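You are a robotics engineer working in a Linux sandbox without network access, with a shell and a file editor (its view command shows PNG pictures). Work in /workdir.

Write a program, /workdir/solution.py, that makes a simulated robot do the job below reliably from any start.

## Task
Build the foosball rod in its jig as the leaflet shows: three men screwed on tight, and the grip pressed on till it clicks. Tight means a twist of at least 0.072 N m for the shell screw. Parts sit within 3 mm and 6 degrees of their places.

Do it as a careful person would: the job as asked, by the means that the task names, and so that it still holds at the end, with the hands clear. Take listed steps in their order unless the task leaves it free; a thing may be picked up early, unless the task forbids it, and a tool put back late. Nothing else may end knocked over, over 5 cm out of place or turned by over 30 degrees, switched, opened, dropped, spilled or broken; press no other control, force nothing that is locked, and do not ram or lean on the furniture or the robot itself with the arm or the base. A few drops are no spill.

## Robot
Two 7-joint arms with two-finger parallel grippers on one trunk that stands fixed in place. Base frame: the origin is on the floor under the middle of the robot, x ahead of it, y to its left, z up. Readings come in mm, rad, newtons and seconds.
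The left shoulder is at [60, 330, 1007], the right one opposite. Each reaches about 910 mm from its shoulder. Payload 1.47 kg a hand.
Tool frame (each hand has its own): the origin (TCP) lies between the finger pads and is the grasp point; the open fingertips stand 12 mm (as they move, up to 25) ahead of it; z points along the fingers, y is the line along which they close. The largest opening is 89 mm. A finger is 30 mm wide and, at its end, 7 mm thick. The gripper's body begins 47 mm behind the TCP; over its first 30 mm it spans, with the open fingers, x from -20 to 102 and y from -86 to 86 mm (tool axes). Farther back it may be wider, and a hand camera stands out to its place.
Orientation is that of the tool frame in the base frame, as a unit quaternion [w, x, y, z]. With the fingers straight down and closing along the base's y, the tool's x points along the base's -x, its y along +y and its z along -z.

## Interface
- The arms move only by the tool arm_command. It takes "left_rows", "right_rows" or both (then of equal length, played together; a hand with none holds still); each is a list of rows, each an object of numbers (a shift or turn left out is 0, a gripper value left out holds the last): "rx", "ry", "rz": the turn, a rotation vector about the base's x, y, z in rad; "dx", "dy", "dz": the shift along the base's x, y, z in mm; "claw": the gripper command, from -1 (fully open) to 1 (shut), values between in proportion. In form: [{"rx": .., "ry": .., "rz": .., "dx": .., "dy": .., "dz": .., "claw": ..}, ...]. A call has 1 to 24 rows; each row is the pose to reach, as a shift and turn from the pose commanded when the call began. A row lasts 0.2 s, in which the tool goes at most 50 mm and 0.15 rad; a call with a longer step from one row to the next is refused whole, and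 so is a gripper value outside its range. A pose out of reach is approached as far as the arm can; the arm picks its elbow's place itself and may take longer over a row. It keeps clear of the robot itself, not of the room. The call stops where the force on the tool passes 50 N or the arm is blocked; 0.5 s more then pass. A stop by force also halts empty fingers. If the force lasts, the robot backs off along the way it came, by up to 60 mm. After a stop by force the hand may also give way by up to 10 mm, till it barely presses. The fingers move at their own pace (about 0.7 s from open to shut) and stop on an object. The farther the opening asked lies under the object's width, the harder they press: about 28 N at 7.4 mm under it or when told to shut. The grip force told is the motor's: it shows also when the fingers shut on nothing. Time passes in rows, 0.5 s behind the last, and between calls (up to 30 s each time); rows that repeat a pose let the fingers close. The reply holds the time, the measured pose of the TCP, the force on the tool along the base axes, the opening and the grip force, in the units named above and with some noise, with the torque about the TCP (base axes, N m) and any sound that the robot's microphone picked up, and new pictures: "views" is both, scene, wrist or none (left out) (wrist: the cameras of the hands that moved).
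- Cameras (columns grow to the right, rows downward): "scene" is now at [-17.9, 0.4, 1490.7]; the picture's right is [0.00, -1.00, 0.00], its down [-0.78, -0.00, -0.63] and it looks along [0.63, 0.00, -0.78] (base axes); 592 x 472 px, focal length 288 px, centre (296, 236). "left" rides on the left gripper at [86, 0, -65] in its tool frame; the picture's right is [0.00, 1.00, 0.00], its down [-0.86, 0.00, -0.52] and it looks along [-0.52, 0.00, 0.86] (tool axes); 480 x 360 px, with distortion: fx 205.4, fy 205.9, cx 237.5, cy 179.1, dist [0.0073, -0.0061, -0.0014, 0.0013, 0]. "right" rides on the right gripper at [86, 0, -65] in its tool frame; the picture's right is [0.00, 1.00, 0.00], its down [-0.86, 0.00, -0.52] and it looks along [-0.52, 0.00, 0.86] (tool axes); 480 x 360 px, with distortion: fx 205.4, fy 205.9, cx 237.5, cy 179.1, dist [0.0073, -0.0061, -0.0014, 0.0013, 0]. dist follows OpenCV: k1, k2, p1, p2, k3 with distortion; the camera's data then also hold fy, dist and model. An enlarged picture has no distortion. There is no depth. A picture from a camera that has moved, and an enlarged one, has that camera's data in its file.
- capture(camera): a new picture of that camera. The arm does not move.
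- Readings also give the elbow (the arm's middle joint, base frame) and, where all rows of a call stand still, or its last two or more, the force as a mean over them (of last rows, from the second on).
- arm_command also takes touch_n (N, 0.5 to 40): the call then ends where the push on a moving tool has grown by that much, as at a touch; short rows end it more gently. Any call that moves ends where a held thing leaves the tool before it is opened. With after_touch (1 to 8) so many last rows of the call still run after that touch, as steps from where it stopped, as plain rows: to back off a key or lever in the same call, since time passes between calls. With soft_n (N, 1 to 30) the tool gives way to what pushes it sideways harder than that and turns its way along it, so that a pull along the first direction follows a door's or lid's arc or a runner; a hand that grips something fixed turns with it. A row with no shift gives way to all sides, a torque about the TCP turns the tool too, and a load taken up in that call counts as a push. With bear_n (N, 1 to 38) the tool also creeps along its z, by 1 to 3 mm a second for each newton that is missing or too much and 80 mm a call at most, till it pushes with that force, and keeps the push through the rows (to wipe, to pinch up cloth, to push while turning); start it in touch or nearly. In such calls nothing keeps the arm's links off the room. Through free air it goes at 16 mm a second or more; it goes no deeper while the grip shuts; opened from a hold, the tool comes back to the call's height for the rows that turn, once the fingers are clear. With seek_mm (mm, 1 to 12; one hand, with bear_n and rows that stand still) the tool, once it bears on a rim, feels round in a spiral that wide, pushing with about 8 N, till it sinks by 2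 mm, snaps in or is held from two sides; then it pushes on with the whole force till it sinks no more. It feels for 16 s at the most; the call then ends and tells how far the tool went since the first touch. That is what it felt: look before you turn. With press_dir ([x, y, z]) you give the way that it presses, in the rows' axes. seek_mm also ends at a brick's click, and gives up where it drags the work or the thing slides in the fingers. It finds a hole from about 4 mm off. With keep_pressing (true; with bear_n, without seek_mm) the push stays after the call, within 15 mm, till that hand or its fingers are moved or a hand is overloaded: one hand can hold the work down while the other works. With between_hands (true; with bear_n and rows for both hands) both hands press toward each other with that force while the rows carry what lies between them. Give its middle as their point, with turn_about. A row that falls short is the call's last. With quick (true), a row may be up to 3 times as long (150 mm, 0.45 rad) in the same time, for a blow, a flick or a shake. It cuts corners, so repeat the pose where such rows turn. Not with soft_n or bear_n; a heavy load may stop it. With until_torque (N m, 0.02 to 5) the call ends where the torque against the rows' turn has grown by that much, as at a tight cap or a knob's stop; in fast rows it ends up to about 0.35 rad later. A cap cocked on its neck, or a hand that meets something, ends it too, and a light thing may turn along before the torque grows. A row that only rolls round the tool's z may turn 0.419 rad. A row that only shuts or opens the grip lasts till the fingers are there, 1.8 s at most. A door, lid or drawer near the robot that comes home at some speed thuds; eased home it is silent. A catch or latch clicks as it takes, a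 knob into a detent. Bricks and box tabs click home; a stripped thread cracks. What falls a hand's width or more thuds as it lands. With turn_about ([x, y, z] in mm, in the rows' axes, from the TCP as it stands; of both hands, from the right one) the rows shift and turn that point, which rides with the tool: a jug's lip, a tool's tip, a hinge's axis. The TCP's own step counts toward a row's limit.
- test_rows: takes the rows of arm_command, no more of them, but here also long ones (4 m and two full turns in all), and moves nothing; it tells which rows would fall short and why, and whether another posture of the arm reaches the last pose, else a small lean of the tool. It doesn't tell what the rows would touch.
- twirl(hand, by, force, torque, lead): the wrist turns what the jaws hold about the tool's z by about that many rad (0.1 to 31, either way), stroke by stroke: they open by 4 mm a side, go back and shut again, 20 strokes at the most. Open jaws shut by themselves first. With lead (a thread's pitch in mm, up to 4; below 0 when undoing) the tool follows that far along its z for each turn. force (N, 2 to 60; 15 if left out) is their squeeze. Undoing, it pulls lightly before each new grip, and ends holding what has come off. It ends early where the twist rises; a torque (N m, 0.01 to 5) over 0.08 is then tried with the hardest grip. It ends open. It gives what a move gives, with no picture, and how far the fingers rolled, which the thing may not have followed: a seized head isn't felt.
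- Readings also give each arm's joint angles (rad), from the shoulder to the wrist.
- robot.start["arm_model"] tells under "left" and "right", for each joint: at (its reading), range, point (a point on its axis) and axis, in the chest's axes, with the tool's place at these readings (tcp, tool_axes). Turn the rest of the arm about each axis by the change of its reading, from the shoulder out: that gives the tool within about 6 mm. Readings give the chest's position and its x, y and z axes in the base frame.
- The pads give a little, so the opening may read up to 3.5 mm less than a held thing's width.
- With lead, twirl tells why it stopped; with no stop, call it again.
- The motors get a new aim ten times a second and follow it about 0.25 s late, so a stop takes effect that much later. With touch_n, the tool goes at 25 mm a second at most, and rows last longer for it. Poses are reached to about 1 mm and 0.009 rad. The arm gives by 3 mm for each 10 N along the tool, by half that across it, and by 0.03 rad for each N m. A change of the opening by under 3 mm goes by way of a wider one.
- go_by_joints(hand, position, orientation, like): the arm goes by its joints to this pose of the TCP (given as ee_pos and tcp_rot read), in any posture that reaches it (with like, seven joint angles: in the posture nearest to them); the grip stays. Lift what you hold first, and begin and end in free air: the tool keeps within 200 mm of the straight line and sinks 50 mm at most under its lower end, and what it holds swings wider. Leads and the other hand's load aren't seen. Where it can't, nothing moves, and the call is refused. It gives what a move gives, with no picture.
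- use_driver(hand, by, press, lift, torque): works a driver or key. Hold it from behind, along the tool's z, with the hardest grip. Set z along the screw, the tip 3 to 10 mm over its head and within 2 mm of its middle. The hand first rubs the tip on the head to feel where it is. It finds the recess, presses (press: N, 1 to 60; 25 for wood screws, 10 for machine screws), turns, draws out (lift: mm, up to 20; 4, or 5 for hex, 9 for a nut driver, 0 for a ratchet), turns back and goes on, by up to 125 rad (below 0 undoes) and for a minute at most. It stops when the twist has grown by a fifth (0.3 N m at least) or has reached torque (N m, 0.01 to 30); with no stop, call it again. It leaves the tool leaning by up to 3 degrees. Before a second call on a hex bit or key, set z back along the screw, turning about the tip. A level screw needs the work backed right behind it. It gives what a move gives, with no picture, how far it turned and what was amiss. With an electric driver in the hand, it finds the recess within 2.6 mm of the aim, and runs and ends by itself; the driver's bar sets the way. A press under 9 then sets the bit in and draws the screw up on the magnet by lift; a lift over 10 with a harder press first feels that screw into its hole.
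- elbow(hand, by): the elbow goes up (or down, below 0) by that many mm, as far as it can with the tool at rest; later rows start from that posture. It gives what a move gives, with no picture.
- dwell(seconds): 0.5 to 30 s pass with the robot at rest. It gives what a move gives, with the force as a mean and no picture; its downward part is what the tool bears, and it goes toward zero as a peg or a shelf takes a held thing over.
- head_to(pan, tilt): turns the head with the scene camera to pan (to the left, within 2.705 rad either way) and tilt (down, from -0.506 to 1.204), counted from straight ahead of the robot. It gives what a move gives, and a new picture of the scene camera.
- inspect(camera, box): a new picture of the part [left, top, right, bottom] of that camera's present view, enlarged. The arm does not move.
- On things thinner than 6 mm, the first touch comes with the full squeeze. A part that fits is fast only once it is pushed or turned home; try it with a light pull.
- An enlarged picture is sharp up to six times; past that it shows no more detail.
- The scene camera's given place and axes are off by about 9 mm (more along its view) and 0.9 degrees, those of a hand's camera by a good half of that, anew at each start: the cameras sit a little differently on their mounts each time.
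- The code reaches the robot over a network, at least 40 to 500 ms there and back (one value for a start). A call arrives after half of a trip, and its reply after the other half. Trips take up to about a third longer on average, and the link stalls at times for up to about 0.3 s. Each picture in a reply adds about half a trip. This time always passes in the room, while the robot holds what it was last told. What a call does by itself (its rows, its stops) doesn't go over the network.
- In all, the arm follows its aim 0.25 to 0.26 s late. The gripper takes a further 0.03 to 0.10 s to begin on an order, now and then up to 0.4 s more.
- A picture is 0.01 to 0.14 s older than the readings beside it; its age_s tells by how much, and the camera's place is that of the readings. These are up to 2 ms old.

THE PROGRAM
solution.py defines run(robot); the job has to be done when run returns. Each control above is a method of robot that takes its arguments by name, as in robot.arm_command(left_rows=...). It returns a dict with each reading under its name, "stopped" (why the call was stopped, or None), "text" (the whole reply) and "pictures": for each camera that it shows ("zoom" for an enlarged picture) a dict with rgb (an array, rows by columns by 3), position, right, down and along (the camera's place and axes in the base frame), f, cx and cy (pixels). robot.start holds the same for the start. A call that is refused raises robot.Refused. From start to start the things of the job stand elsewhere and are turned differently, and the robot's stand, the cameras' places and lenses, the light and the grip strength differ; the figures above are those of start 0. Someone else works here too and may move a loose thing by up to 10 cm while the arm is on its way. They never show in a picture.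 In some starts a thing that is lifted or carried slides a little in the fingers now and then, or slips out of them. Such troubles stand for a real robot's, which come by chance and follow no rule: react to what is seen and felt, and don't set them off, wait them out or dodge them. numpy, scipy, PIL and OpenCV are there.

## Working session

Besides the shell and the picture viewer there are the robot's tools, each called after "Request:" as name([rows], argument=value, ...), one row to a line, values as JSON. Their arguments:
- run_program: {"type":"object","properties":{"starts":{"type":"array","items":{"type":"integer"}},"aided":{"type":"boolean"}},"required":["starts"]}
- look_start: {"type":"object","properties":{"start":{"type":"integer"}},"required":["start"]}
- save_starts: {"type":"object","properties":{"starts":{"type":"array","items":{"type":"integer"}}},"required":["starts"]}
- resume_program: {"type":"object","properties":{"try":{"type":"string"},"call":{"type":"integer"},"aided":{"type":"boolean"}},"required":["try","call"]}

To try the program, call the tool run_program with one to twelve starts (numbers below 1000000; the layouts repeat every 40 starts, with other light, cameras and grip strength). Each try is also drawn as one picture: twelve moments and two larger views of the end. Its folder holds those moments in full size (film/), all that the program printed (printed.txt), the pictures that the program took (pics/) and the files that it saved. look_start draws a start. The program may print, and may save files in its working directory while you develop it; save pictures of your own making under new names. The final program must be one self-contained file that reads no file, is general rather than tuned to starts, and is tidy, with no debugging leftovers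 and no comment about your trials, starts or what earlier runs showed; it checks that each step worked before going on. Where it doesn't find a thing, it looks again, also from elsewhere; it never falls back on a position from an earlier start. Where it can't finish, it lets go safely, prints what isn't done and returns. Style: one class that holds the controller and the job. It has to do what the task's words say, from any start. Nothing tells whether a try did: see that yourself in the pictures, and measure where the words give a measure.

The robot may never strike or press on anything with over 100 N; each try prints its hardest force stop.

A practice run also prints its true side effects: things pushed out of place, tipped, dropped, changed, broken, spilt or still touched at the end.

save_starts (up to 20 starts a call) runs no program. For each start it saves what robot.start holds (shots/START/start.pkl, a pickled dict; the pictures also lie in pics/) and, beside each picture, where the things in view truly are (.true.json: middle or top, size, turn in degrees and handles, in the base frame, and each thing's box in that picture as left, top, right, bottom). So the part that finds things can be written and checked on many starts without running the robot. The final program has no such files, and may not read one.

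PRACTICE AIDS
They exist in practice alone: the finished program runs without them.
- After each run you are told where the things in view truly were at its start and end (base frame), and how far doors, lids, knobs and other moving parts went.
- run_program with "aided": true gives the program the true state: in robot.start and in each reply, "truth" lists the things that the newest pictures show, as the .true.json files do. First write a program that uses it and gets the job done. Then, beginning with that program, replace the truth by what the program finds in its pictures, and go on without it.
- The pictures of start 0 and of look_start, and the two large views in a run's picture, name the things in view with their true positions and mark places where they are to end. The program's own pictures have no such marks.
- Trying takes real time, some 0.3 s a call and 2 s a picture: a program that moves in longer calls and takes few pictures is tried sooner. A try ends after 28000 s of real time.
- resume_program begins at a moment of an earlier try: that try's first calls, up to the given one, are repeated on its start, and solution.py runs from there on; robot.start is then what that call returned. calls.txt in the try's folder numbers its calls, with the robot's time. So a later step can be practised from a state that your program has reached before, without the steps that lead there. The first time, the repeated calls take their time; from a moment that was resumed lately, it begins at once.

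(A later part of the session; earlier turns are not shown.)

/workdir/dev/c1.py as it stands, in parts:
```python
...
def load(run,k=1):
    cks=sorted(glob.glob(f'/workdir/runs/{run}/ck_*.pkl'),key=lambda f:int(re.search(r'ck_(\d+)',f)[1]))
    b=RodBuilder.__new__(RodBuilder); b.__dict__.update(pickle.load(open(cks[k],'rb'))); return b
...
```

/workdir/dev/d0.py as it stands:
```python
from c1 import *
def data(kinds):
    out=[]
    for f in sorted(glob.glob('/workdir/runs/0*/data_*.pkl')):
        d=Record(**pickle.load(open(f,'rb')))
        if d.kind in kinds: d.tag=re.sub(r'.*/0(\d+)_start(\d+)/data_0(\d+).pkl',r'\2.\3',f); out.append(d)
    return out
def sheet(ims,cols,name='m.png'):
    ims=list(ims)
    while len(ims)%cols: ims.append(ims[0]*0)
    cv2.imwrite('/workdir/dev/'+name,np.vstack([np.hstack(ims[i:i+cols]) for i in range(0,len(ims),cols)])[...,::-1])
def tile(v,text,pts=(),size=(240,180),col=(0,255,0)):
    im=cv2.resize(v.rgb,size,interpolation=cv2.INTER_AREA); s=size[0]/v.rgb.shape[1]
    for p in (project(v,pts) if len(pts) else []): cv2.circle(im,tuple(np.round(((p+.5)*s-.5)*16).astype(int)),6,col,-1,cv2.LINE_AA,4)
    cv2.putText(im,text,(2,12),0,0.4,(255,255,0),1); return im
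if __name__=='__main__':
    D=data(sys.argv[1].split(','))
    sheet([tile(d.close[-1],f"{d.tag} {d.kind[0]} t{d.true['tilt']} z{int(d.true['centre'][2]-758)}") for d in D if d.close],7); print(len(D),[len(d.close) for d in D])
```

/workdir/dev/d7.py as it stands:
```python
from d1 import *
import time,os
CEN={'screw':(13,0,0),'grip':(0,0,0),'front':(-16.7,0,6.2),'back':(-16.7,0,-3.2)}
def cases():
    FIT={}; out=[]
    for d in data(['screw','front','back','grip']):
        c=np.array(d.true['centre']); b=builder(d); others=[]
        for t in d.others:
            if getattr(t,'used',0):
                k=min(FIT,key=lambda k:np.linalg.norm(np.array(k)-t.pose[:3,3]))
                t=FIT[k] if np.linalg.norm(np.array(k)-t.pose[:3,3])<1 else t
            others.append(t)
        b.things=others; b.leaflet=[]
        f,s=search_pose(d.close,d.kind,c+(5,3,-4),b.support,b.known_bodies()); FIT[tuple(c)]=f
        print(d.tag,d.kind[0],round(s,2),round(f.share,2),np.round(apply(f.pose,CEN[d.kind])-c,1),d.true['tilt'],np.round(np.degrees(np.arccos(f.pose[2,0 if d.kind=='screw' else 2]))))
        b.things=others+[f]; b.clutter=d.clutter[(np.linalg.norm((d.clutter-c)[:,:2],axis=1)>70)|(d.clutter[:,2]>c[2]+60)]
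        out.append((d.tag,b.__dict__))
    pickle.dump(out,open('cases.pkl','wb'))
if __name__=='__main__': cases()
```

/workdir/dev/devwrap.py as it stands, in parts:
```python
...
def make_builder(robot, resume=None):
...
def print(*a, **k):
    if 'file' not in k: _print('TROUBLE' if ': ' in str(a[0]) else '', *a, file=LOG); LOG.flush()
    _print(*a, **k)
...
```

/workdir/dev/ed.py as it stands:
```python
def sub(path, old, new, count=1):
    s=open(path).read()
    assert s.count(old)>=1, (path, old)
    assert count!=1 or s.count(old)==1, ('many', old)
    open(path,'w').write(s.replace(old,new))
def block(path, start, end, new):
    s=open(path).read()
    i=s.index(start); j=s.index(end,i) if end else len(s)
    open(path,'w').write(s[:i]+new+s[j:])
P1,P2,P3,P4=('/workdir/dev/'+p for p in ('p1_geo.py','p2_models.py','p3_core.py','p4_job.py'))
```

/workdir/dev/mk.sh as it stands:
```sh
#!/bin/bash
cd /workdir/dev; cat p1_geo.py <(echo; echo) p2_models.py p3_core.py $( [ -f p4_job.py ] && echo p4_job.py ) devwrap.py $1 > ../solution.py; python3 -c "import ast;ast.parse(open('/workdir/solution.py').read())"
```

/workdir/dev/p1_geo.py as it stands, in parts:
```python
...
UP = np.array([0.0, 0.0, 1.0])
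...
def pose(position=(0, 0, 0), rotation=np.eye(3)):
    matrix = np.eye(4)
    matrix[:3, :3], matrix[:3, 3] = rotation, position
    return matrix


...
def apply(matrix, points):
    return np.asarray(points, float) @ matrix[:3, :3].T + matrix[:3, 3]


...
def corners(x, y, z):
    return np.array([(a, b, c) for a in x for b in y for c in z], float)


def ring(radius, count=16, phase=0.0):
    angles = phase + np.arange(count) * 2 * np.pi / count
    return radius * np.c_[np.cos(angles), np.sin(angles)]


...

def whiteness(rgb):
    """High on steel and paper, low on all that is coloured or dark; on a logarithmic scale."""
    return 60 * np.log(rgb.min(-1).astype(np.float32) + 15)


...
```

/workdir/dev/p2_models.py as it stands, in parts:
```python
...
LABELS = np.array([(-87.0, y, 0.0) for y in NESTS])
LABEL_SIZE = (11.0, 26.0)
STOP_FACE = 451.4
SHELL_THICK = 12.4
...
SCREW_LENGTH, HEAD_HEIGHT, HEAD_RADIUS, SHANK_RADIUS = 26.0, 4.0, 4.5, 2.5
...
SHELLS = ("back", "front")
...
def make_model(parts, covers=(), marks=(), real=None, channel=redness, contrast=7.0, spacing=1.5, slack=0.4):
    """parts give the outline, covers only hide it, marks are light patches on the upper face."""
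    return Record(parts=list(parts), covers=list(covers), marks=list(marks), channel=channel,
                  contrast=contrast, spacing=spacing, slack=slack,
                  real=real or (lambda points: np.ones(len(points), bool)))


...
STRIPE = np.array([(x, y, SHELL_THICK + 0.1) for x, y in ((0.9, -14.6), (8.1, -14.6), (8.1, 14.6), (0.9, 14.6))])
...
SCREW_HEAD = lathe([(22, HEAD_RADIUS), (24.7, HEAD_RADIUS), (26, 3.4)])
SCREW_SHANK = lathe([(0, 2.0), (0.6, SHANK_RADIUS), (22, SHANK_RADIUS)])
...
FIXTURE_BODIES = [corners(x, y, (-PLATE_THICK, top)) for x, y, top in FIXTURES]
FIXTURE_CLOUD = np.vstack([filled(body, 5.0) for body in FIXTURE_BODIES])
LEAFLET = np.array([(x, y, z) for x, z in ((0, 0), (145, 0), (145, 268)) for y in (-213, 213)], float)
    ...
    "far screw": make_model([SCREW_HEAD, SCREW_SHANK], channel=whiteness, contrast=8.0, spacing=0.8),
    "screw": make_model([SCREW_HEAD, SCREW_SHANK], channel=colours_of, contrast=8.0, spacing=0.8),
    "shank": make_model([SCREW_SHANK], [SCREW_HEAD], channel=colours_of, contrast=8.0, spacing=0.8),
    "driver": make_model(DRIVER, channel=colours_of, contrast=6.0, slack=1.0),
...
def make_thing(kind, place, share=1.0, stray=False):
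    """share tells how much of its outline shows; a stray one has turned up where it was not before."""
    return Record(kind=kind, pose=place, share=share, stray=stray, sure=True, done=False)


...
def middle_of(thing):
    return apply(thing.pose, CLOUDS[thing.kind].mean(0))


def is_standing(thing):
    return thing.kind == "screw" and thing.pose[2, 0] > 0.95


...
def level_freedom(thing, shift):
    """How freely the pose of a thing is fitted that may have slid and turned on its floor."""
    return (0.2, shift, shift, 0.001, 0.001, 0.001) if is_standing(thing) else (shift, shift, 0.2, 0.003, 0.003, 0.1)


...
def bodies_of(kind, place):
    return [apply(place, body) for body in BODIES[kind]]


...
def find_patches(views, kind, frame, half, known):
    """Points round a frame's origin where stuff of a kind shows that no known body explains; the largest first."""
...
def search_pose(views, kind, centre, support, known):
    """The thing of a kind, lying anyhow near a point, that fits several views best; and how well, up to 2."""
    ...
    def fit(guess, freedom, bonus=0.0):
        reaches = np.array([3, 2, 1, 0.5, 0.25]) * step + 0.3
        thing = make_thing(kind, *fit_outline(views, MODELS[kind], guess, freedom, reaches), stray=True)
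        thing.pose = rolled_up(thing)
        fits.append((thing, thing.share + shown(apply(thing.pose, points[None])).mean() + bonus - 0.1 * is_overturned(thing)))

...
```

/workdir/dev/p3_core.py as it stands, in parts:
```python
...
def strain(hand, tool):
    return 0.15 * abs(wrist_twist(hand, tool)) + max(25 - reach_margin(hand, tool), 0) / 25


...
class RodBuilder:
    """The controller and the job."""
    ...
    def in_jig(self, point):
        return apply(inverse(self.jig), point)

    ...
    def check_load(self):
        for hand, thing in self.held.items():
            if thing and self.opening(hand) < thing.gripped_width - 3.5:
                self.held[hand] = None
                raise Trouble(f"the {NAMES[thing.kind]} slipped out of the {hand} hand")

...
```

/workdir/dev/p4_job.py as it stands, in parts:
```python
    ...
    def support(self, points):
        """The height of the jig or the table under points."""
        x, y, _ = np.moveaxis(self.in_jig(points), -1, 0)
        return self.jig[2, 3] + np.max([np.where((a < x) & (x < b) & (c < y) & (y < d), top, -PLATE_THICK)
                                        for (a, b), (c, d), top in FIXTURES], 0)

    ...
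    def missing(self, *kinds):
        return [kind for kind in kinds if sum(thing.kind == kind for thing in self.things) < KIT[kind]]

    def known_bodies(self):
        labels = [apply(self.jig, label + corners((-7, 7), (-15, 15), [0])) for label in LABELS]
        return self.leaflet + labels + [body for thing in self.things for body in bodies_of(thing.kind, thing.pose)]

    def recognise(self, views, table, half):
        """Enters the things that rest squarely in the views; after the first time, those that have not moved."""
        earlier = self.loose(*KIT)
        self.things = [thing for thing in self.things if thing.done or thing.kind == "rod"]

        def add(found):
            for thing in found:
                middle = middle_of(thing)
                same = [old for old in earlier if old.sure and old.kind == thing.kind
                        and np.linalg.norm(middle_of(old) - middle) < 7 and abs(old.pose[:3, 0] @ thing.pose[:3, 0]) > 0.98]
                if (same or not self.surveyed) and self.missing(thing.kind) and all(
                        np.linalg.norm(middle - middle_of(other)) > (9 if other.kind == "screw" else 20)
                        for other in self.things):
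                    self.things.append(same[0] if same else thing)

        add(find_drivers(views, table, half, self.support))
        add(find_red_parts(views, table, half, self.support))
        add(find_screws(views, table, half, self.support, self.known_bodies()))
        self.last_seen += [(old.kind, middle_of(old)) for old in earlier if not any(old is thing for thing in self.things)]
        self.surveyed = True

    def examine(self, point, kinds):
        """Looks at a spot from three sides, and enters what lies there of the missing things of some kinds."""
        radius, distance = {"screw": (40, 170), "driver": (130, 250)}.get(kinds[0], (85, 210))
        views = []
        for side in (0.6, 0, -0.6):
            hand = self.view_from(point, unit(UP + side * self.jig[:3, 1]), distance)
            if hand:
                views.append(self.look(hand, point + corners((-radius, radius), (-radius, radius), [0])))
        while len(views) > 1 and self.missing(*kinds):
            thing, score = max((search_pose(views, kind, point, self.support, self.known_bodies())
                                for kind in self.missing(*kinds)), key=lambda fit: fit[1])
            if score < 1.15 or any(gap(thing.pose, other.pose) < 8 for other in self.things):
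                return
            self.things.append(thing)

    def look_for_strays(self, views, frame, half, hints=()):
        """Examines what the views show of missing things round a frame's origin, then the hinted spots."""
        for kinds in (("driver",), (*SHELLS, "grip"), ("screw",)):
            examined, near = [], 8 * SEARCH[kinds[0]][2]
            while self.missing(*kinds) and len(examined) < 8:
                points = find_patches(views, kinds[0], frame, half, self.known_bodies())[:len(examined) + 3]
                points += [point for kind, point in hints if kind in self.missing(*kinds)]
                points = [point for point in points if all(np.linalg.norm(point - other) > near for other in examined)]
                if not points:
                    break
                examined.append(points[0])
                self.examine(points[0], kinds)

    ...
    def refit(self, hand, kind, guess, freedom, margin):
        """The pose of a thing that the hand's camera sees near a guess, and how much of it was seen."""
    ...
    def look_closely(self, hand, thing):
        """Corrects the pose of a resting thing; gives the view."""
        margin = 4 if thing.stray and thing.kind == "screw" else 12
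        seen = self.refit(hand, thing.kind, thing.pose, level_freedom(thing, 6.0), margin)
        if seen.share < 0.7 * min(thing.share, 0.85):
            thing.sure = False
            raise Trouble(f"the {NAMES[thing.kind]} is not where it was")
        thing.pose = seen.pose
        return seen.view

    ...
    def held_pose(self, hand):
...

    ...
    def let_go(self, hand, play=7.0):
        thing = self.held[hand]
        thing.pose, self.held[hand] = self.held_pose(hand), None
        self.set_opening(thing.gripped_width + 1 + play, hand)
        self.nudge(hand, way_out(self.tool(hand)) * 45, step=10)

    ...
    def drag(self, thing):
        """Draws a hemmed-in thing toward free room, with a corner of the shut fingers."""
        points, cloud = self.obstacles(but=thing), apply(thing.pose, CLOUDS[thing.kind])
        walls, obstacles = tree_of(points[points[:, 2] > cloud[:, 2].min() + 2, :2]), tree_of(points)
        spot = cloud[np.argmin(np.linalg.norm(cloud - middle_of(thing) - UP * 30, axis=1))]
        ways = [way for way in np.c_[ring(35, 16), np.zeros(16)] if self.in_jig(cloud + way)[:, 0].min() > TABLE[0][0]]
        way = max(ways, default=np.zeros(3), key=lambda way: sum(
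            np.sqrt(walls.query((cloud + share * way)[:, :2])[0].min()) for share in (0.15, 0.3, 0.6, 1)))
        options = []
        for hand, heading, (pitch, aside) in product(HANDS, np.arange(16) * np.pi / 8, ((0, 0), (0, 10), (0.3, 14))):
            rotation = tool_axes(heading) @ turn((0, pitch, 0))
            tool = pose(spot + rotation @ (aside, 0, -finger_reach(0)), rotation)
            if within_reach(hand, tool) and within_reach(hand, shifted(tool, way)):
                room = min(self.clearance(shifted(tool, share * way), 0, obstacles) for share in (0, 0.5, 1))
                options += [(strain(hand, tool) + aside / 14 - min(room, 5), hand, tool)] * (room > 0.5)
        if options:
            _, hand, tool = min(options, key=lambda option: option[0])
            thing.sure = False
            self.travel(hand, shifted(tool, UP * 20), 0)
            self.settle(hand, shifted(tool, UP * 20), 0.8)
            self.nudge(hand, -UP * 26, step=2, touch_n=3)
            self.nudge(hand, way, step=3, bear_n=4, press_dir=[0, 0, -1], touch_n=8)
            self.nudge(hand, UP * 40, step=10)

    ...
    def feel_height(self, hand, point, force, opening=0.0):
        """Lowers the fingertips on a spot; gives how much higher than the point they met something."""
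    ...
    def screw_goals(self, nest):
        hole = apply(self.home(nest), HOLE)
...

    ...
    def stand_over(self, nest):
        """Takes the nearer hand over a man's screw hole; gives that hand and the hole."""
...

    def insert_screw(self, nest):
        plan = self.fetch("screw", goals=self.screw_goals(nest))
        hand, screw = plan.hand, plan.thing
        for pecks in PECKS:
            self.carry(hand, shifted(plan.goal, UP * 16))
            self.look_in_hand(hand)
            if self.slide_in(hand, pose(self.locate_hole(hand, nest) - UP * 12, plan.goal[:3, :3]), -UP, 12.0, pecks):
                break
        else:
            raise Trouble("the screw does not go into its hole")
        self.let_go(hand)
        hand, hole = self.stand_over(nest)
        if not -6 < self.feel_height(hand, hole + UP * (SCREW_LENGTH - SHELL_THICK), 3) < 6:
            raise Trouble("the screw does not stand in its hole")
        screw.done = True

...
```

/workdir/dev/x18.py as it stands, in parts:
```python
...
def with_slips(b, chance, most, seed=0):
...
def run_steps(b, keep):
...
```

View /workdir/dev/m.png

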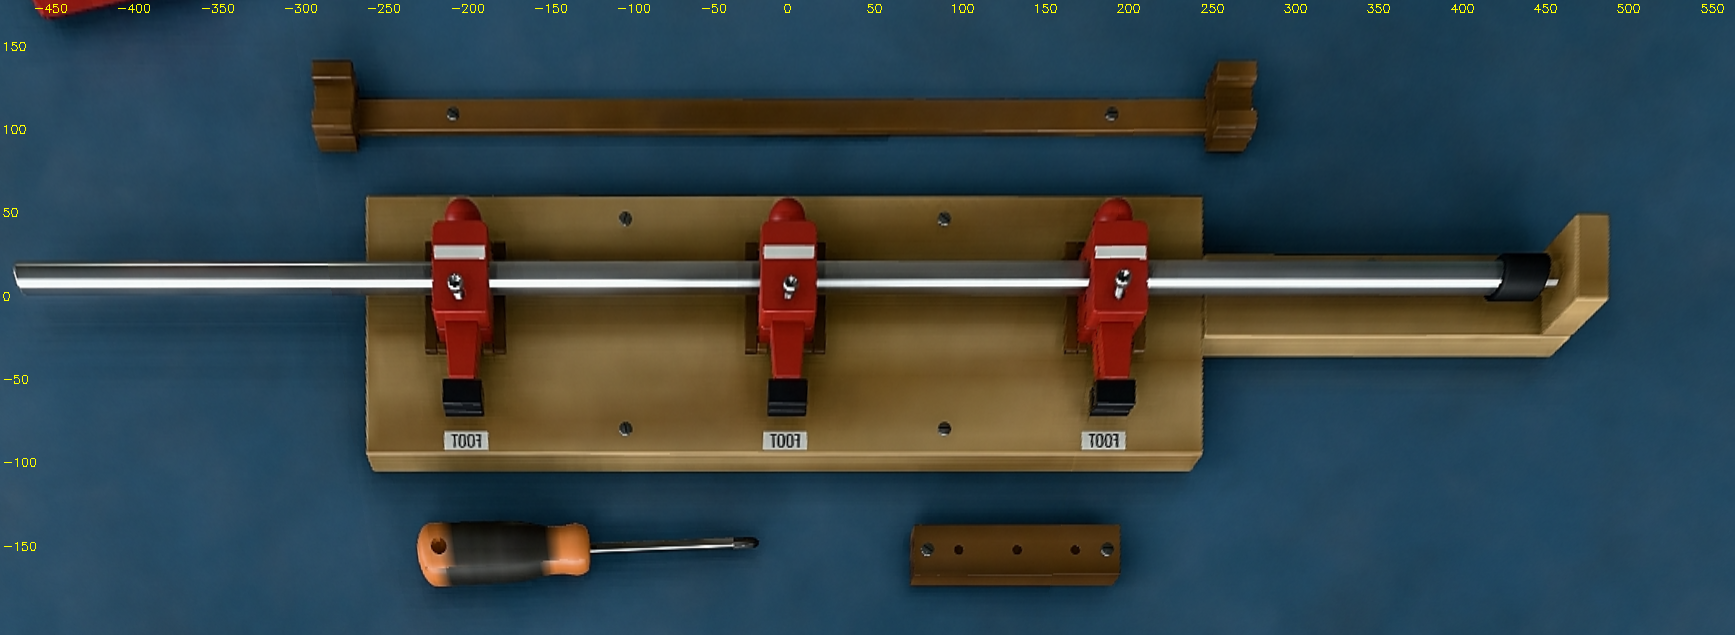

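```bash
cd /workdir/dev && cat > e11.py <<'EOF'
from ed import *
sub(P1, 'def whiteness(rgb):', '''def tints_of(rgb):
    """The colours with most of their brightness taken out, so that shadow and glare count little."""
    colours = 60 * np.log(rgb.astype(np.float32) + 10)
    return colours - 0.85 * colours.mean(-1, keepdims=True)


def whiteness(rgb):''')
sub(P2, '''    "screw": make_model([SCREW_HEAD, SCREW_SHANK], channel=colours_of, contrast=8.0, spacing=0.8),
''', '''    "standing screw": make_model([SCREW_HEAD, SCREW_SHANK], channel=colours_of, contrast=8.0, spacing=0.8),
    "screw": make_model([SCREW_HEAD, SCREW_SHANK * (1, 0.88, 0.88)], channel=tints_of, contrast=3.0, spacing=0.8),
''')
sub(P2, 'STOP_FACE = 451.4', '''BOLTS = [*product((-81, 44), (-95, 95), [0]), (-149, 86, -5), (-149, 194, -5), (121, -200, -14), (121, 200, -14)]
STOP_FACE = 451.4''')
sub(P2, 'FIXTURE_CLOUD =', '''FIXTURE_MARKS = ([label + corners((-7, 7), (-15, 15), [0]) for label in LABELS]
                 + [bolt + np.c_[ring(4.5, 8), np.ones(8)] for bolt in BOLTS])
FIXTURE_CLOUD =''')
block(P4, '    def known_bodies(self):', '    def recognise(', '''    def known_bodies(self, sought=None):
        """What is known in the room and might be taken for a sought kind of thing."""
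        unlike = (*SHELLS, "grip") if sought == "screw" else ()
        return (self.leaflet + [apply(self.jig, mark) for mark in FIXTURE_MARKS]
                + [apply(thing.pose, STRIPE) for thing in self.things if thing.kind == "front"]
                + [body for thing in self.things if thing.kind not in unlike for body in bodies_of(thing.kind, thing.pose)])

''')
sub(P4, 'search_pose(views, kind, point, self.support, self.known_bodies())', 'search_pose(views, kind, point, self.support, self.known_bodies(kind))')
sub(P4, 'find_patches(views, kinds[0], frame, half, self.known_bodies())', 'find_patches(views, kinds[0], frame, half, self.known_bodies(kinds[0]))')
sub(P4, '''        seen = self.refit(hand, thing.kind, thing.pose, level_freedom(thing, 6.0), margin)
''', '''        model = "standing screw" if is_standing(thing) else thing.kind
        seen = self.refit(hand, model, thing.pose, level_freedom(thing, 6.0), margin)
''')
sub(P4, '''                options += [(strain(hand, tool) + aside / 14 - min(room, 5), hand, tool)] * (room > 0.5)
''', '''                if room > 0.5:
                    options.append((strain(hand, tool) + aside / 14 - min(room, 5), hand, tool))
''')
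sub(P3, '''                self.held[hand] = None
                raise''', '''                thing.pose, self.held[hand] = self.held_pose(hand), None
                raise''')
sub(P4, '''        self.last_seen += [(old.kind, middle_of(old)) for old in earlier if not any(old is thing for thing in self.things)]
''', '''        for old in earlier:
            if not any(old is thing for thing in self.things):
                self.last_seen.append((old.kind, np.r_[middle_of(old)[:2], self.support(middle_of(old)) + 10]))
''')
sub(P4, '''    def insert_screw(self, nest):
        plan =''', '''    def has_screw(self, nest):
        """Feels whether a screw stands in a man's hole."""
        hand, hole = self.stand_over(nest)
        return abs(self.feel_height(hand, hole + UP * (SCREW_LENGTH - SHELL_THICK), 3)) < 6

    def insert_screw(self, nest):
        if self.missing("screw") and self.has_screw(nest):
            self.things.append(make_thing("screw", self.screw_goals(nest)[0][1]))
            self.things[-1].done = True
            return
        plan =''')
sub(P4, '''        hand, hole = self.stand_over(nest)
        if not -6 < self.feel_height(hand, hole + UP * (SCREW_LENGTH - SHELL_THICK), 3) < 6:
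''', '''        if not self.has_screw(nest):
''')
EOF
python3 e11.py && cat > d13.py <<'EOF'
from d1 import *
for f in sorted(glob.glob('/workdir/runs/039_*/search_*screw.pkl')):
    views,kind,centre,jig,known=pickle.load(open(f,'rb')); b=RodBuilder.__new__(RodBuilder); b.jig=jig
    t,s=search_pose(views,kind,centre,b.support,known+[apply(jig,m) for m in FIXTURE_MARKS])
    print(f[-33:-10],round(s,2),round(t.share,2),b.in_jig(middle_of(t)).round(1),t.pose[:3,0].round(2))
EOF
python3 d13.py; timeout 550 python3 d7.py | grep ' s ' | awk '{print $1,$3,$4,$5,$6,$7,$8,$9,$10}' | column -c 160
```

```text
039_start41/search_0543 1.82 0.72 [-193.7 -172.2  -14.6] [ 0.43 -0.89  0.11]
039_start41/search_0582 2.0 0.91 [-184.5 -121.8  -14.8] [-0.99  0.04  0.11]
039_start41/search_0602 1.95 0.85 [-184.5 -121.8  -15. ] [-0.99  0.04  0.11]
039_start41/search_0649 1.97 0.87 [-174.1  -76.8  -14. ] [ 0.98 -0.16  0.11]
039_start42/search_0544 1.21 0.76 [-181.5  115.9   -1.2] [-0.  0.  1.]
039_start42/search_0556 0.4 0.22 [-183.7  215.1   25.4] [-0.3   0.83 -0.48]
039_start42/search_0564 0.8 0.51 [118.7 198.5  -6.9] [ 0.09  0.09 -0.99]
039_start43/search_0446 1.87 0.92 [-72.2 493.3  -1.1] [-0.  0.  1.]
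039_start43/search_0533 1.75 0.76 [-161.1   32.8   -1.2] [-0.  0.  1.]
039_start44/search_0642 0.55 0.27 [-148.6   91.4   -1.8] [-0.03 -0.99  0.11]
039_start44/search_0654 0.5 0.28 [-131.4  172.3  -14.9] [ 0.   -0.99  0.11]
039_start44/search_0666 0.29 0.14 [-101.7  -71.   -15. ] [-0.38  0.92  0.1 ]
039_start44/search_0676 0.26 0.08 [-91.7 242.    3.6] [ 0.39 -0.91  0.11]
039_start44/search_0688 0.55 0.31 [ 16.7 115.4  19.8] [ 0.35 -0.78  0.53]
039_start44/search_0698 1.42 0.57 [ 76.8 211.3 -14.6] [-0.    0.99  0.11]
039_start44/search_0719 1.98 0.85 [ 87.  173.2 -14.2] [ 0.11 -0.99  0.11]bash: column: command not found
```

```bash
cd /workdir/dev && cat > e12.py <<'EOF'
from ed import *
block(P4, '        while len(views) > 1 and self.missing(*kinds):', '    def look_for_strays(', '''        def search(kind, centre):
            return search_pose(views, kind, centre, self.support, self.known_bodies(kind))

        while len(views) > 1 and self.missing(*kinds):
            first, _ = max((search(kind, point) for kind in self.missing(*kinds)), key=lambda fit: fit[1])
            thing, score = search(first.kind, middle_of(first))
            if score < 1.15 or any(np.linalg.norm(middle_of(thing) - middle_of(other)) < 6 for other in self.things):
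                return
            self.things.append(thing)

''')
sub(P4, '''[0])))
        def search(''', '''[0])))

        def search(''')
EOF
python3 e12.py && timeout 550 python3 d7.py | grep ' s ' | cut -c1-44 | paste - - - 
```

```text
40.209 s 1.81 0.85 [-0.7 -0.8  0.5] 0 0.0	40.318 s 1.59 0.65 [-0.6 -0.5  0.9] 84 84.0	41.154 s 2.0 0.87 [-0.9 -0.3  0.5] 83 84.0
41.278 s 1.9 0.81 [-0.6  0.1  0.2] 84 84.0	42.199 s 1.82 0.89 [0.7 0.  0.5] 84 84.0	42.315 s 1.84 0.75 [-0.2  0.5  0.1] 0 0.0
42.347 s 1.93 0.83 [0.6 0.5 0.1] 0 0.0	43.224 s 1.72 0.83 [-0.2 -0.2 -0.3] 0 0.0	43.255 s 1.77 0.8 [-0.9  0.4 -0.1] 84 84.0
43.319 s 1.95 0.86 [-0.1  0.6 -0.1] 0 0.0	44.202 s 1.95 0.87 [-0.3 -0.3  0.2] 0 0.0	44.234 s 1.95 0.83 [0.1 0.5 0.3] 0 0.0
44.293 s 1.66 0.8 [-0.1  0.1 -0.1] 0 0.0	45.200 s 2.04 0.93 [0.6 0.3 0.5] 83 84.0	45.306 s 1.95 0.82 [0.3 0.4 0.3] 0 0.0
45.337 s 1.79 0.76 [ 0.7 -0.1  0.8] 84 84.0	46.265 s 1.78 0.84 [-0.  -0.4 -0.2] 84 84.0	46.297 s 1.82 0.76 [ 0.7 -0.1 -0. ] 0 0.0
46.357 s 2.04 0.93 [ 0.1 -0.7  0.3] 84 84.0	47.247 s 1.89 0.84 [-1.2 -0.4  0.1] 84 84.0	47.275 s 1.59 0.8 [-0.7 -0.4  0.4] 84 84.0
47.340 s 1.97 0.87 [-0.3 -0.4  0.2] 0 0.0	48.192 s 1.85 0.92 [-0.5  0.1  0. ] 84 84.0	48.312 s 1.93 0.82 [-0.3  0.1  0.4] 84 84.0
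48.344 s 1.92 0.9 [-0.3 -0.1  0.1] 84 84.0	49.189 s 1.51 0.8 [-0.5  0.5  0.4] 47 45.0	49.306 s 1.66 0.52 [ 0.1 -0.3 -0.2] 0 0.0
52.209 s 1.74 0.66 [ 0.1 -0.6  0.2] 0 0.0	52.240 s 1.92 0.83 [-0.3  0.7  0. ] 83 84.0	
```

```bash
cd /workdir/dev && cat slips.py > x18.py && cat >> x18.py <<'EOF'
ATTEMPTS = 5
def run(robot):
    b = make_builder(robot)
    with_slips(b, {'screw': 1.0, 'grip': 1.0}, 1, 2)
    run_steps(b, lambda n: not any(w in n for w in ('running', 'tighten')))
EOF
./mk.sh x18.py
```

```text
(no output)
```

Request:
run_program(starts=[45,46,47,48,49,50], aided=true)

```text
start 45: the program ran to its end; ended at 1778 s after 1028 calls; force stops 0; side effects: none; picture: runs/040_start45/film.png
truly, at the start (base frame, mm): foosball man back shell middle [479.0, 302.0, 749.0], turned -77.0 degrees; foosball man front shell middle [467.0, -282.0, 746.0], turned -96.0 degrees; foosball man back shell middle [462.0, 377.0, 749.0], turned -85.0 degrees; foosball man front shell middle [476.0, -361.0, 746.0], turned -106.0 degrees; foosball man back shell middle [448.0, 493.0, 749.0], turned -171.0 degrees; foosball man front shell middle [598.0, -516.0, 746.0], turned -168.0 degrees; spare foosball rod middle [714.0, 20.0, 760.0], turned -180.0 degrees; shell screw middle [680.0, 323.0, 753.0], turned -31.0 degrees; shell screw middle [390.0, 252.0, 753.0], turned 40.0 degrees; rod grip middle [604.0, -340.0, 756.0], turned -38.0 degrees; cross screwdriver middle [419.0, -63.0, 755.0], turned 86.0 degrees
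truly, at the end (base frame, mm): foosball man back shell middle [573.0, -170.0, 771.0], turned -90.0 degrees; foosball man front shell middle [574.0, 21.0, 779.0], turned -90.0 degrees; foosball man back shell middle [575.0, 210.0, 767.0], turned -90.0 degrees; foosball man front shell middle [573.0, -172.0, 782.0], turned -89.0 degrees; foosball man back shell middle [575.0, 20.0, 767.0], turned -90.0 degrees; foosball man front shell middle [575.0, 210.0, 778.0], turned -90.0 degrees; spare foosball rod middle [592.0, 20.0, 773.0], turned -178.0 degrees; shell screw middle [471.0, -206.0, 743.0], turned 161.0 degrees; shell screw middle [573.0, 20.0, 784.0], turned -142.0 degrees; rod grip middle [500.0, -473.0, 756.0], turned 145.0 degrees
the rod: the grip slipped out of the right hand
inserting the middle screw: the screw slipped out of the left hand
inserting the middle screw: the screw could not be gripped where it lay
inserting the middle screw: the screw could not be gripped where it lay
inserting the left screw: the screw slipped out of the left hand
inserting the left screw: the screw slipped out of the right hand
inserting the right screw: the screw slipped out of the left hand
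inserting the right screw: the screw has shifted in the fingers
inserting the right screw: the screw could not be gripped where it lay
inserting the right screw: the screw could not be gripped where it lay
inserting the right screw: the man is not to be seen in his nest
Not done: inserting the right screw; putting the screwdriver back; the grip

start 46: the program ran to its end; ended at 1591 s after 949 calls; force stops 0; side effects: none; picture: runs/040_start46/film.png
truly, at the start (base frame, mm): foosball man back shell middle [536.0, 265.0, 749.0], turned -78.0 degrees; foosball man front shell middle [581.0, -327.0, 746.0], turned -100.0 degrees; foosball man back shell middle [517.0, 341.0, 749.0], turned -79.0 degrees; foosball man front shell middle [521.0, -427.0, 746.0], turned -77.0 degrees; foosball man back shell middle [540.0, 484.0, 749.0], turned -67.0 degrees; foosball man front shell middle [622.0, -566.0, 746.0], turned 148.0 degrees; spare foosball rod middle [764.0, -30.0, 760.0], turned -180.0 degrees; shell screw middle [721.0, -27.0, 753.0], turned -52.0 degrees; shell screw middle [500.0, 207.0, 753.0], turned 56.0 degrees; shell screw middle [485.0, 15.0, 753.0], turned 60.0 degrees; rod grip middle [673.0, -430.0, 756.0], turned -42.0 degrees; cross screwdriver middle [512.0, -173.0, 755.0], turned 88.0 degrees
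truly, at the end (base frame, mm): foosball man back shell middle [626.0, -220.0, 767.0], turned -90.0 degrees; foosball man front shell middle [626.0, -220.0, 777.0], turned -90.0 degrees; foosball man back shell middle [626.0, -30.0, 767.0], turned -90.0 degrees; foosball man front shell middle [626.0, -31.0, 777.0], turned -90.0 degrees; foosball man back shell middle [626.0, 160.0, 767.0], turned -90.0 degrees; foosball man front shell middle [626.0, 159.0, 777.0], turned -90.0 degrees; spare foosball rod middle [643.0, -30.0, 771.0], turned -180.0 degrees; shell screw middle [625.0, -30.0, 784.0], turned 42.0 degrees; shell screw middle [624.0, -219.0, 784.0], turned 103.0 degrees; rod grip middle [644.0, -475.0, 771.0], turned 175.0 degrees
the rod: the grip slipped out of the right hand
inserting the middle screw: the screw slipped out of the right hand
inserting the middle screw: the screw has shifted in the fingers
inserting the left screw: the screw slipped out of the left hand
inserting the right screw: the screw slipped out of the left hand
the grip: the grip slipped out of the right hand
The rod is built.

start 47: the program ran to its end; ended at 1144 s after 821 calls; force stops 0; side effects: none; picture: runs/040_start47/film.png
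truly, at the start (base frame, mm): foosball man back shell middle [577.0, 336.0, 749.0], turned 117.0 degrees; foosball man front shell middle [538.0, -307.0, 746.0], turned 153.0 degrees; foosball man back shell middle [592.0, 430.0, 749.0], turned -86.0 degrees; foosball man front shell middle [628.0, -480.0, 746.0], turned -86.0 degrees; foosball man back shell middle [569.0, 549.0, 749.0], turned -54.0 degrees; foosball man front shell middle [648.0, -328.0, 746.0], turned 147.0 degrees; spare foosball rod middle [814.0, 20.0, 760.0], turned 180.0 degrees; shell screw middle [498.0, 448.0, 753.0], turned -153.0 degrees; shell screw middle [515.0, 238.0, 753.0], turned -63.0 degrees; shell screw middle [529.0, 45.0, 753.0], turned 141.0 degrees; rod grip middle [757.0, -363.0, 756.0], turned -24.0 degrees; cross screwdriver middle [523.0, -122.0, 755.0], turned 91.0 degrees
truly, at the end (base frame, mm): foosball man back shell middle [675.0, -170.0, 767.0], turned -90.0 degrees; foosball man front shell middle [676.0, 210.0, 777.0], turned -90.0 degrees; foosball man back shell middle [676.0, 210.0, 767.0], turned -90.0 degrees; foosball man front shell middle [675.0, -169.0, 777.0], turned -90.0 degrees; foosball man back shell middle [676.0, 20.0, 767.0], turned -90.0 degrees; foosball man front shell middle [675.0, 19.0, 777.0], turned -90.0 degrees; spare foosball rod middle [693.0, 20.0, 771.0], turned 180.0 degrees; shell screw middle [674.0, 20.0, 780.0], turned 178.0 degrees; shell screw middle [673.0, -170.0, 780.0], turned 21.0 degrees; shell screw middle [674.0, 211.0, 784.0], turned 77.0 degrees; rod grip middle [692.0, -425.0, 771.0], turned 0.0 degrees
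the right back shell: the back shell slipped out of the left hand
inserting the middle screw: the screw slipped out of the left hand
inserting the left screw: the screw slipped out of the left hand
inserting the left screw: the screw could not be gripped where it lay
inserting the left screw: the screw could not be gripped where it lay
inserting the right screw: the screw slipped out of the right hand
the grip: the grip has shifted in the fingers
the grip: the grip slipped out of the right hand
The rod is built.

start 48: the program ran to its end; ended at 1344 s after 832 calls; force stops 0; side effects: none; picture: runs/040_start48/film.png
truly, at the start (base frame, mm): foosball man back shell middle [558.0, 193.0, 749.0], turned -57.0 degrees; foosball man front shell middle [505.0, -579.0, 746.0], turned -18.0 degrees; foosball man back shell middle [531.0, 282.0, 749.0], turned -92.0 degrees; foosball man front shell middle [536.0, -371.0, 746.0], turned -99.0 degrees; foosball man back shell middle [542.0, 405.0, 749.0], turned -74.0 degrees; foosball man front shell middle [612.0, -479.0, 746.0], turned 33.0 degrees; spare foosball rod middle [764.0, -80.0, 760.0], turned 180.0 degrees; shell screw middle [464.0, 31.0, 753.0], turned 2.0 degrees; shell screw middle [525.0, 79.0, 753.0], turned 13.0 degrees; shell screw middle [479.0, 242.0, 753.0], turned -56.0 degrees; rod grip middle [708.0, -412.0, 756.0], turned -21.0 degrees; cross screwdriver middle [490.0, -221.0, 755.0], turned 86.0 degrees
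truly, at the end (base frame, mm): foosball man back shell middle [625.0, -270.0, 767.0], turned -90.0 degrees; foosball man front shell middle [625.0, 111.0, 777.0], turned -90.0 degrees; foosball man back shell middle [625.0, 110.0, 767.0], turned -90.0 degrees; foosball man front shell middle [625.0, -270.0, 777.0], turned -90.0 degrees; foosball man back shell middle [626.0, -80.0, 767.0], turned -90.0 degrees; foosball man front shell middle [625.0, -79.0, 777.0], turned -90.0 degrees; spare foosball rod middle [643.0, -80.0, 771.0], turned 180.0 degrees; shell screw middle [625.0, -80.0, 784.0], turned 180.0 degrees; shell screw middle [624.0, -270.0, 780.0], turned -136.0 degrees; shell screw middle [624.0, 110.0, 780.0], turned 21.0 degrees; rod grip middle [642.0, -525.0, 771.0], turned 179.0 degrees
inserting the middle screw: the screw slipped out of the right hand
inserting the middle screw: the fingers did not get the screw
inserting the middle screw: the fingers did not get the screw
inserting the left screw: the screw slipped out of the left hand
inserting the right screw: the screw slipped out of the right hand
the grip: the grip slipped out of the right hand
The rod is built.

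start 49: the program ran to its end; ended at 1566 s after 959 calls; force stops 0; side effects: none; picture: runs/040_start49/film.png
truly, at the start (base frame, mm): foosball man back shell middle [492.0, 207.0, 749.0], turned -112.0 degrees; foosball man front shell middle [471.0, -372.0, 747.0], turned -111.0 degrees; foosball man back shell middle [468.0, 299.0, 749.0], turned -78.0 degrees; foosball man front shell middle [468.0, -481.0, 746.0], turned -107.0 degrees; foosball man back shell middle [538.0, 420.0, 749.0], turned 105.0 degrees; foosball man front shell middle [549.0, -643.0, 746.0], turned -127.0 degrees; spare foosball rod middle [714.0, -80.0, 760.0], turned 180.0 degrees; shell screw middle [412.0, 102.0, 753.0], turned -39.0 degrees; shell screw middle [754.0, 141.0, 753.0], turned 104.0 degrees; shell screw middle [480.0, -14.0, 753.0], turned 36.0 degrees; rod grip middle [603.0, -493.0, 756.0], turned -21.0 degrees; cross screwdriver middle [434.0, -132.0, 755.0], turned 92.0 degrees; leaflet middle [877.0, -72.0, 873.0], turned -90.0 degrees
truly, at the end (base frame, mm): foosball man back shell middle [575.0, -80.0, 767.0], turned -90.0 degrees; foosball man front shell middle [575.0, 110.0, 777.0], turned -90.0 degrees; foosball man back shell middle [575.0, 110.0, 767.0], turned -90.0 degrees; foosball man front shell middle [575.0, -270.0, 777.0], turned -90.0 degrees; foosball man back shell middle [575.0, -270.0, 767.0], turned -90.0 degrees; foosball man front shell middle [575.0, -79.0, 777.0], turned -90.0 degrees; spare foosball rod middle [593.0, -80.0, 771.0], turned -180.0 degrees; shell screw middle [573.0, -80.0, 780.0], turned -69.0 degrees; shell screw middle [630.0, -169.0, 761.0], turned -157.0 degrees; shell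 screw middle [574.0, 110.0, 780.0], turned 10.0 degrees; rod grip middle [662.0, -620.0, 756.0], turned 159.0 degrees
the rod: the grip slipped out of the right hand
inserting the middle screw: the screw slipped out of the left hand
inserting the left screw: the screw slipped out of the left hand
inserting the right screw: the screw slipped out of the left hand
inserting the right screw: the fingers did not get the screw
inserting the right screw: the screw could not be gripped where it lay
inserting the right screw: the fingers did not get the screw
inserting the right screw: the screw could not be gripped where it lay
Not done: inserting the right screw; putting the screwdriver back; the grip

start 50: the program ran to its end; ended at 1261 s after 732 calls; force stops 0; side effects: none; picture: runs/040_start50/film.png
truly, at the start (base frame, mm): foosball man back shell middle [517.0, 210.0, 749.0], turned -89.0 degrees; foosball man front shell middle [528.0, -378.0, 746.0], turned -108.0 degrees; foosball man back shell middle [526.0, 298.0, 749.0], turned -101.0 degrees; foosball man front shell middle [511.0, -603.0, 746.0], turned -88.0 degrees; foosball man back shell middle [480.0, 423.0, 749.0], turned 171.0 degrees; foosball man front shell middle [565.0, -518.0, 746.0], turned -108.0 degrees; spare foosball rod middle [764.0, -80.0, 760.0], turned -180.0 degrees; shell screw middle [703.0, 227.0, 753.0], turned 1.0 degrees; shell screw middle [731.0, -61.0, 753.0], turned -91.0 degrees; shell screw middle [443.0, 80.0, 753.0], turned 112.0 degrees; rod grip middle [693.0, -436.0, 756.0], turned -38.0 degrees; cross screwdriver middle [496.0, -160.0, 755.0], turned 88.0 degrees
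truly, at the end (base frame, mm): foosball man back shell middle [626.0, -80.0, 767.0], turned -90.0 degrees; foosball man front shell middle [626.0, -79.0, 777.0], turned -90.0 degrees; foosball man back shell middle [626.0, 110.0, 767.0], turned -90.0 degrees; foosball man front shell middle [626.0, 110.0, 777.0], turned -91.0 degrees; foosball man back shell middle [626.0, -270.0, 767.0], turned -90.0 degrees; foosball man front shell middle [626.0, -269.0, 777.0], turned -90.0 degrees; spare foosball rod middle [643.0, -80.0, 771.0], turned -180.0 degrees; shell screw middle [624.0, 110.0, 780.0], turned -18.0 degrees; shell screw middle [624.0, -80.0, 784.0], turned 91.0 degrees; rod grip middle [643.0, -525.0, 771.0], turned 0.0 degrees
the middle back shell: the fingers did not get the back shell
the middle back shell: the back shell slipped out of the left hand
the middle back shell: the back shell slipped out of the right hand
the middle back shell: the back shell could not be gripped where it lay
the rod: the grip slipped out of the right hand
the rod: the grip is not where it was
inserting the middle screw: the screw slipped out of the right hand
inserting the left screw: the screw slipped out of the left hand
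inserting the right screw: the screw slipped out of the right hand
The rod is built.
```

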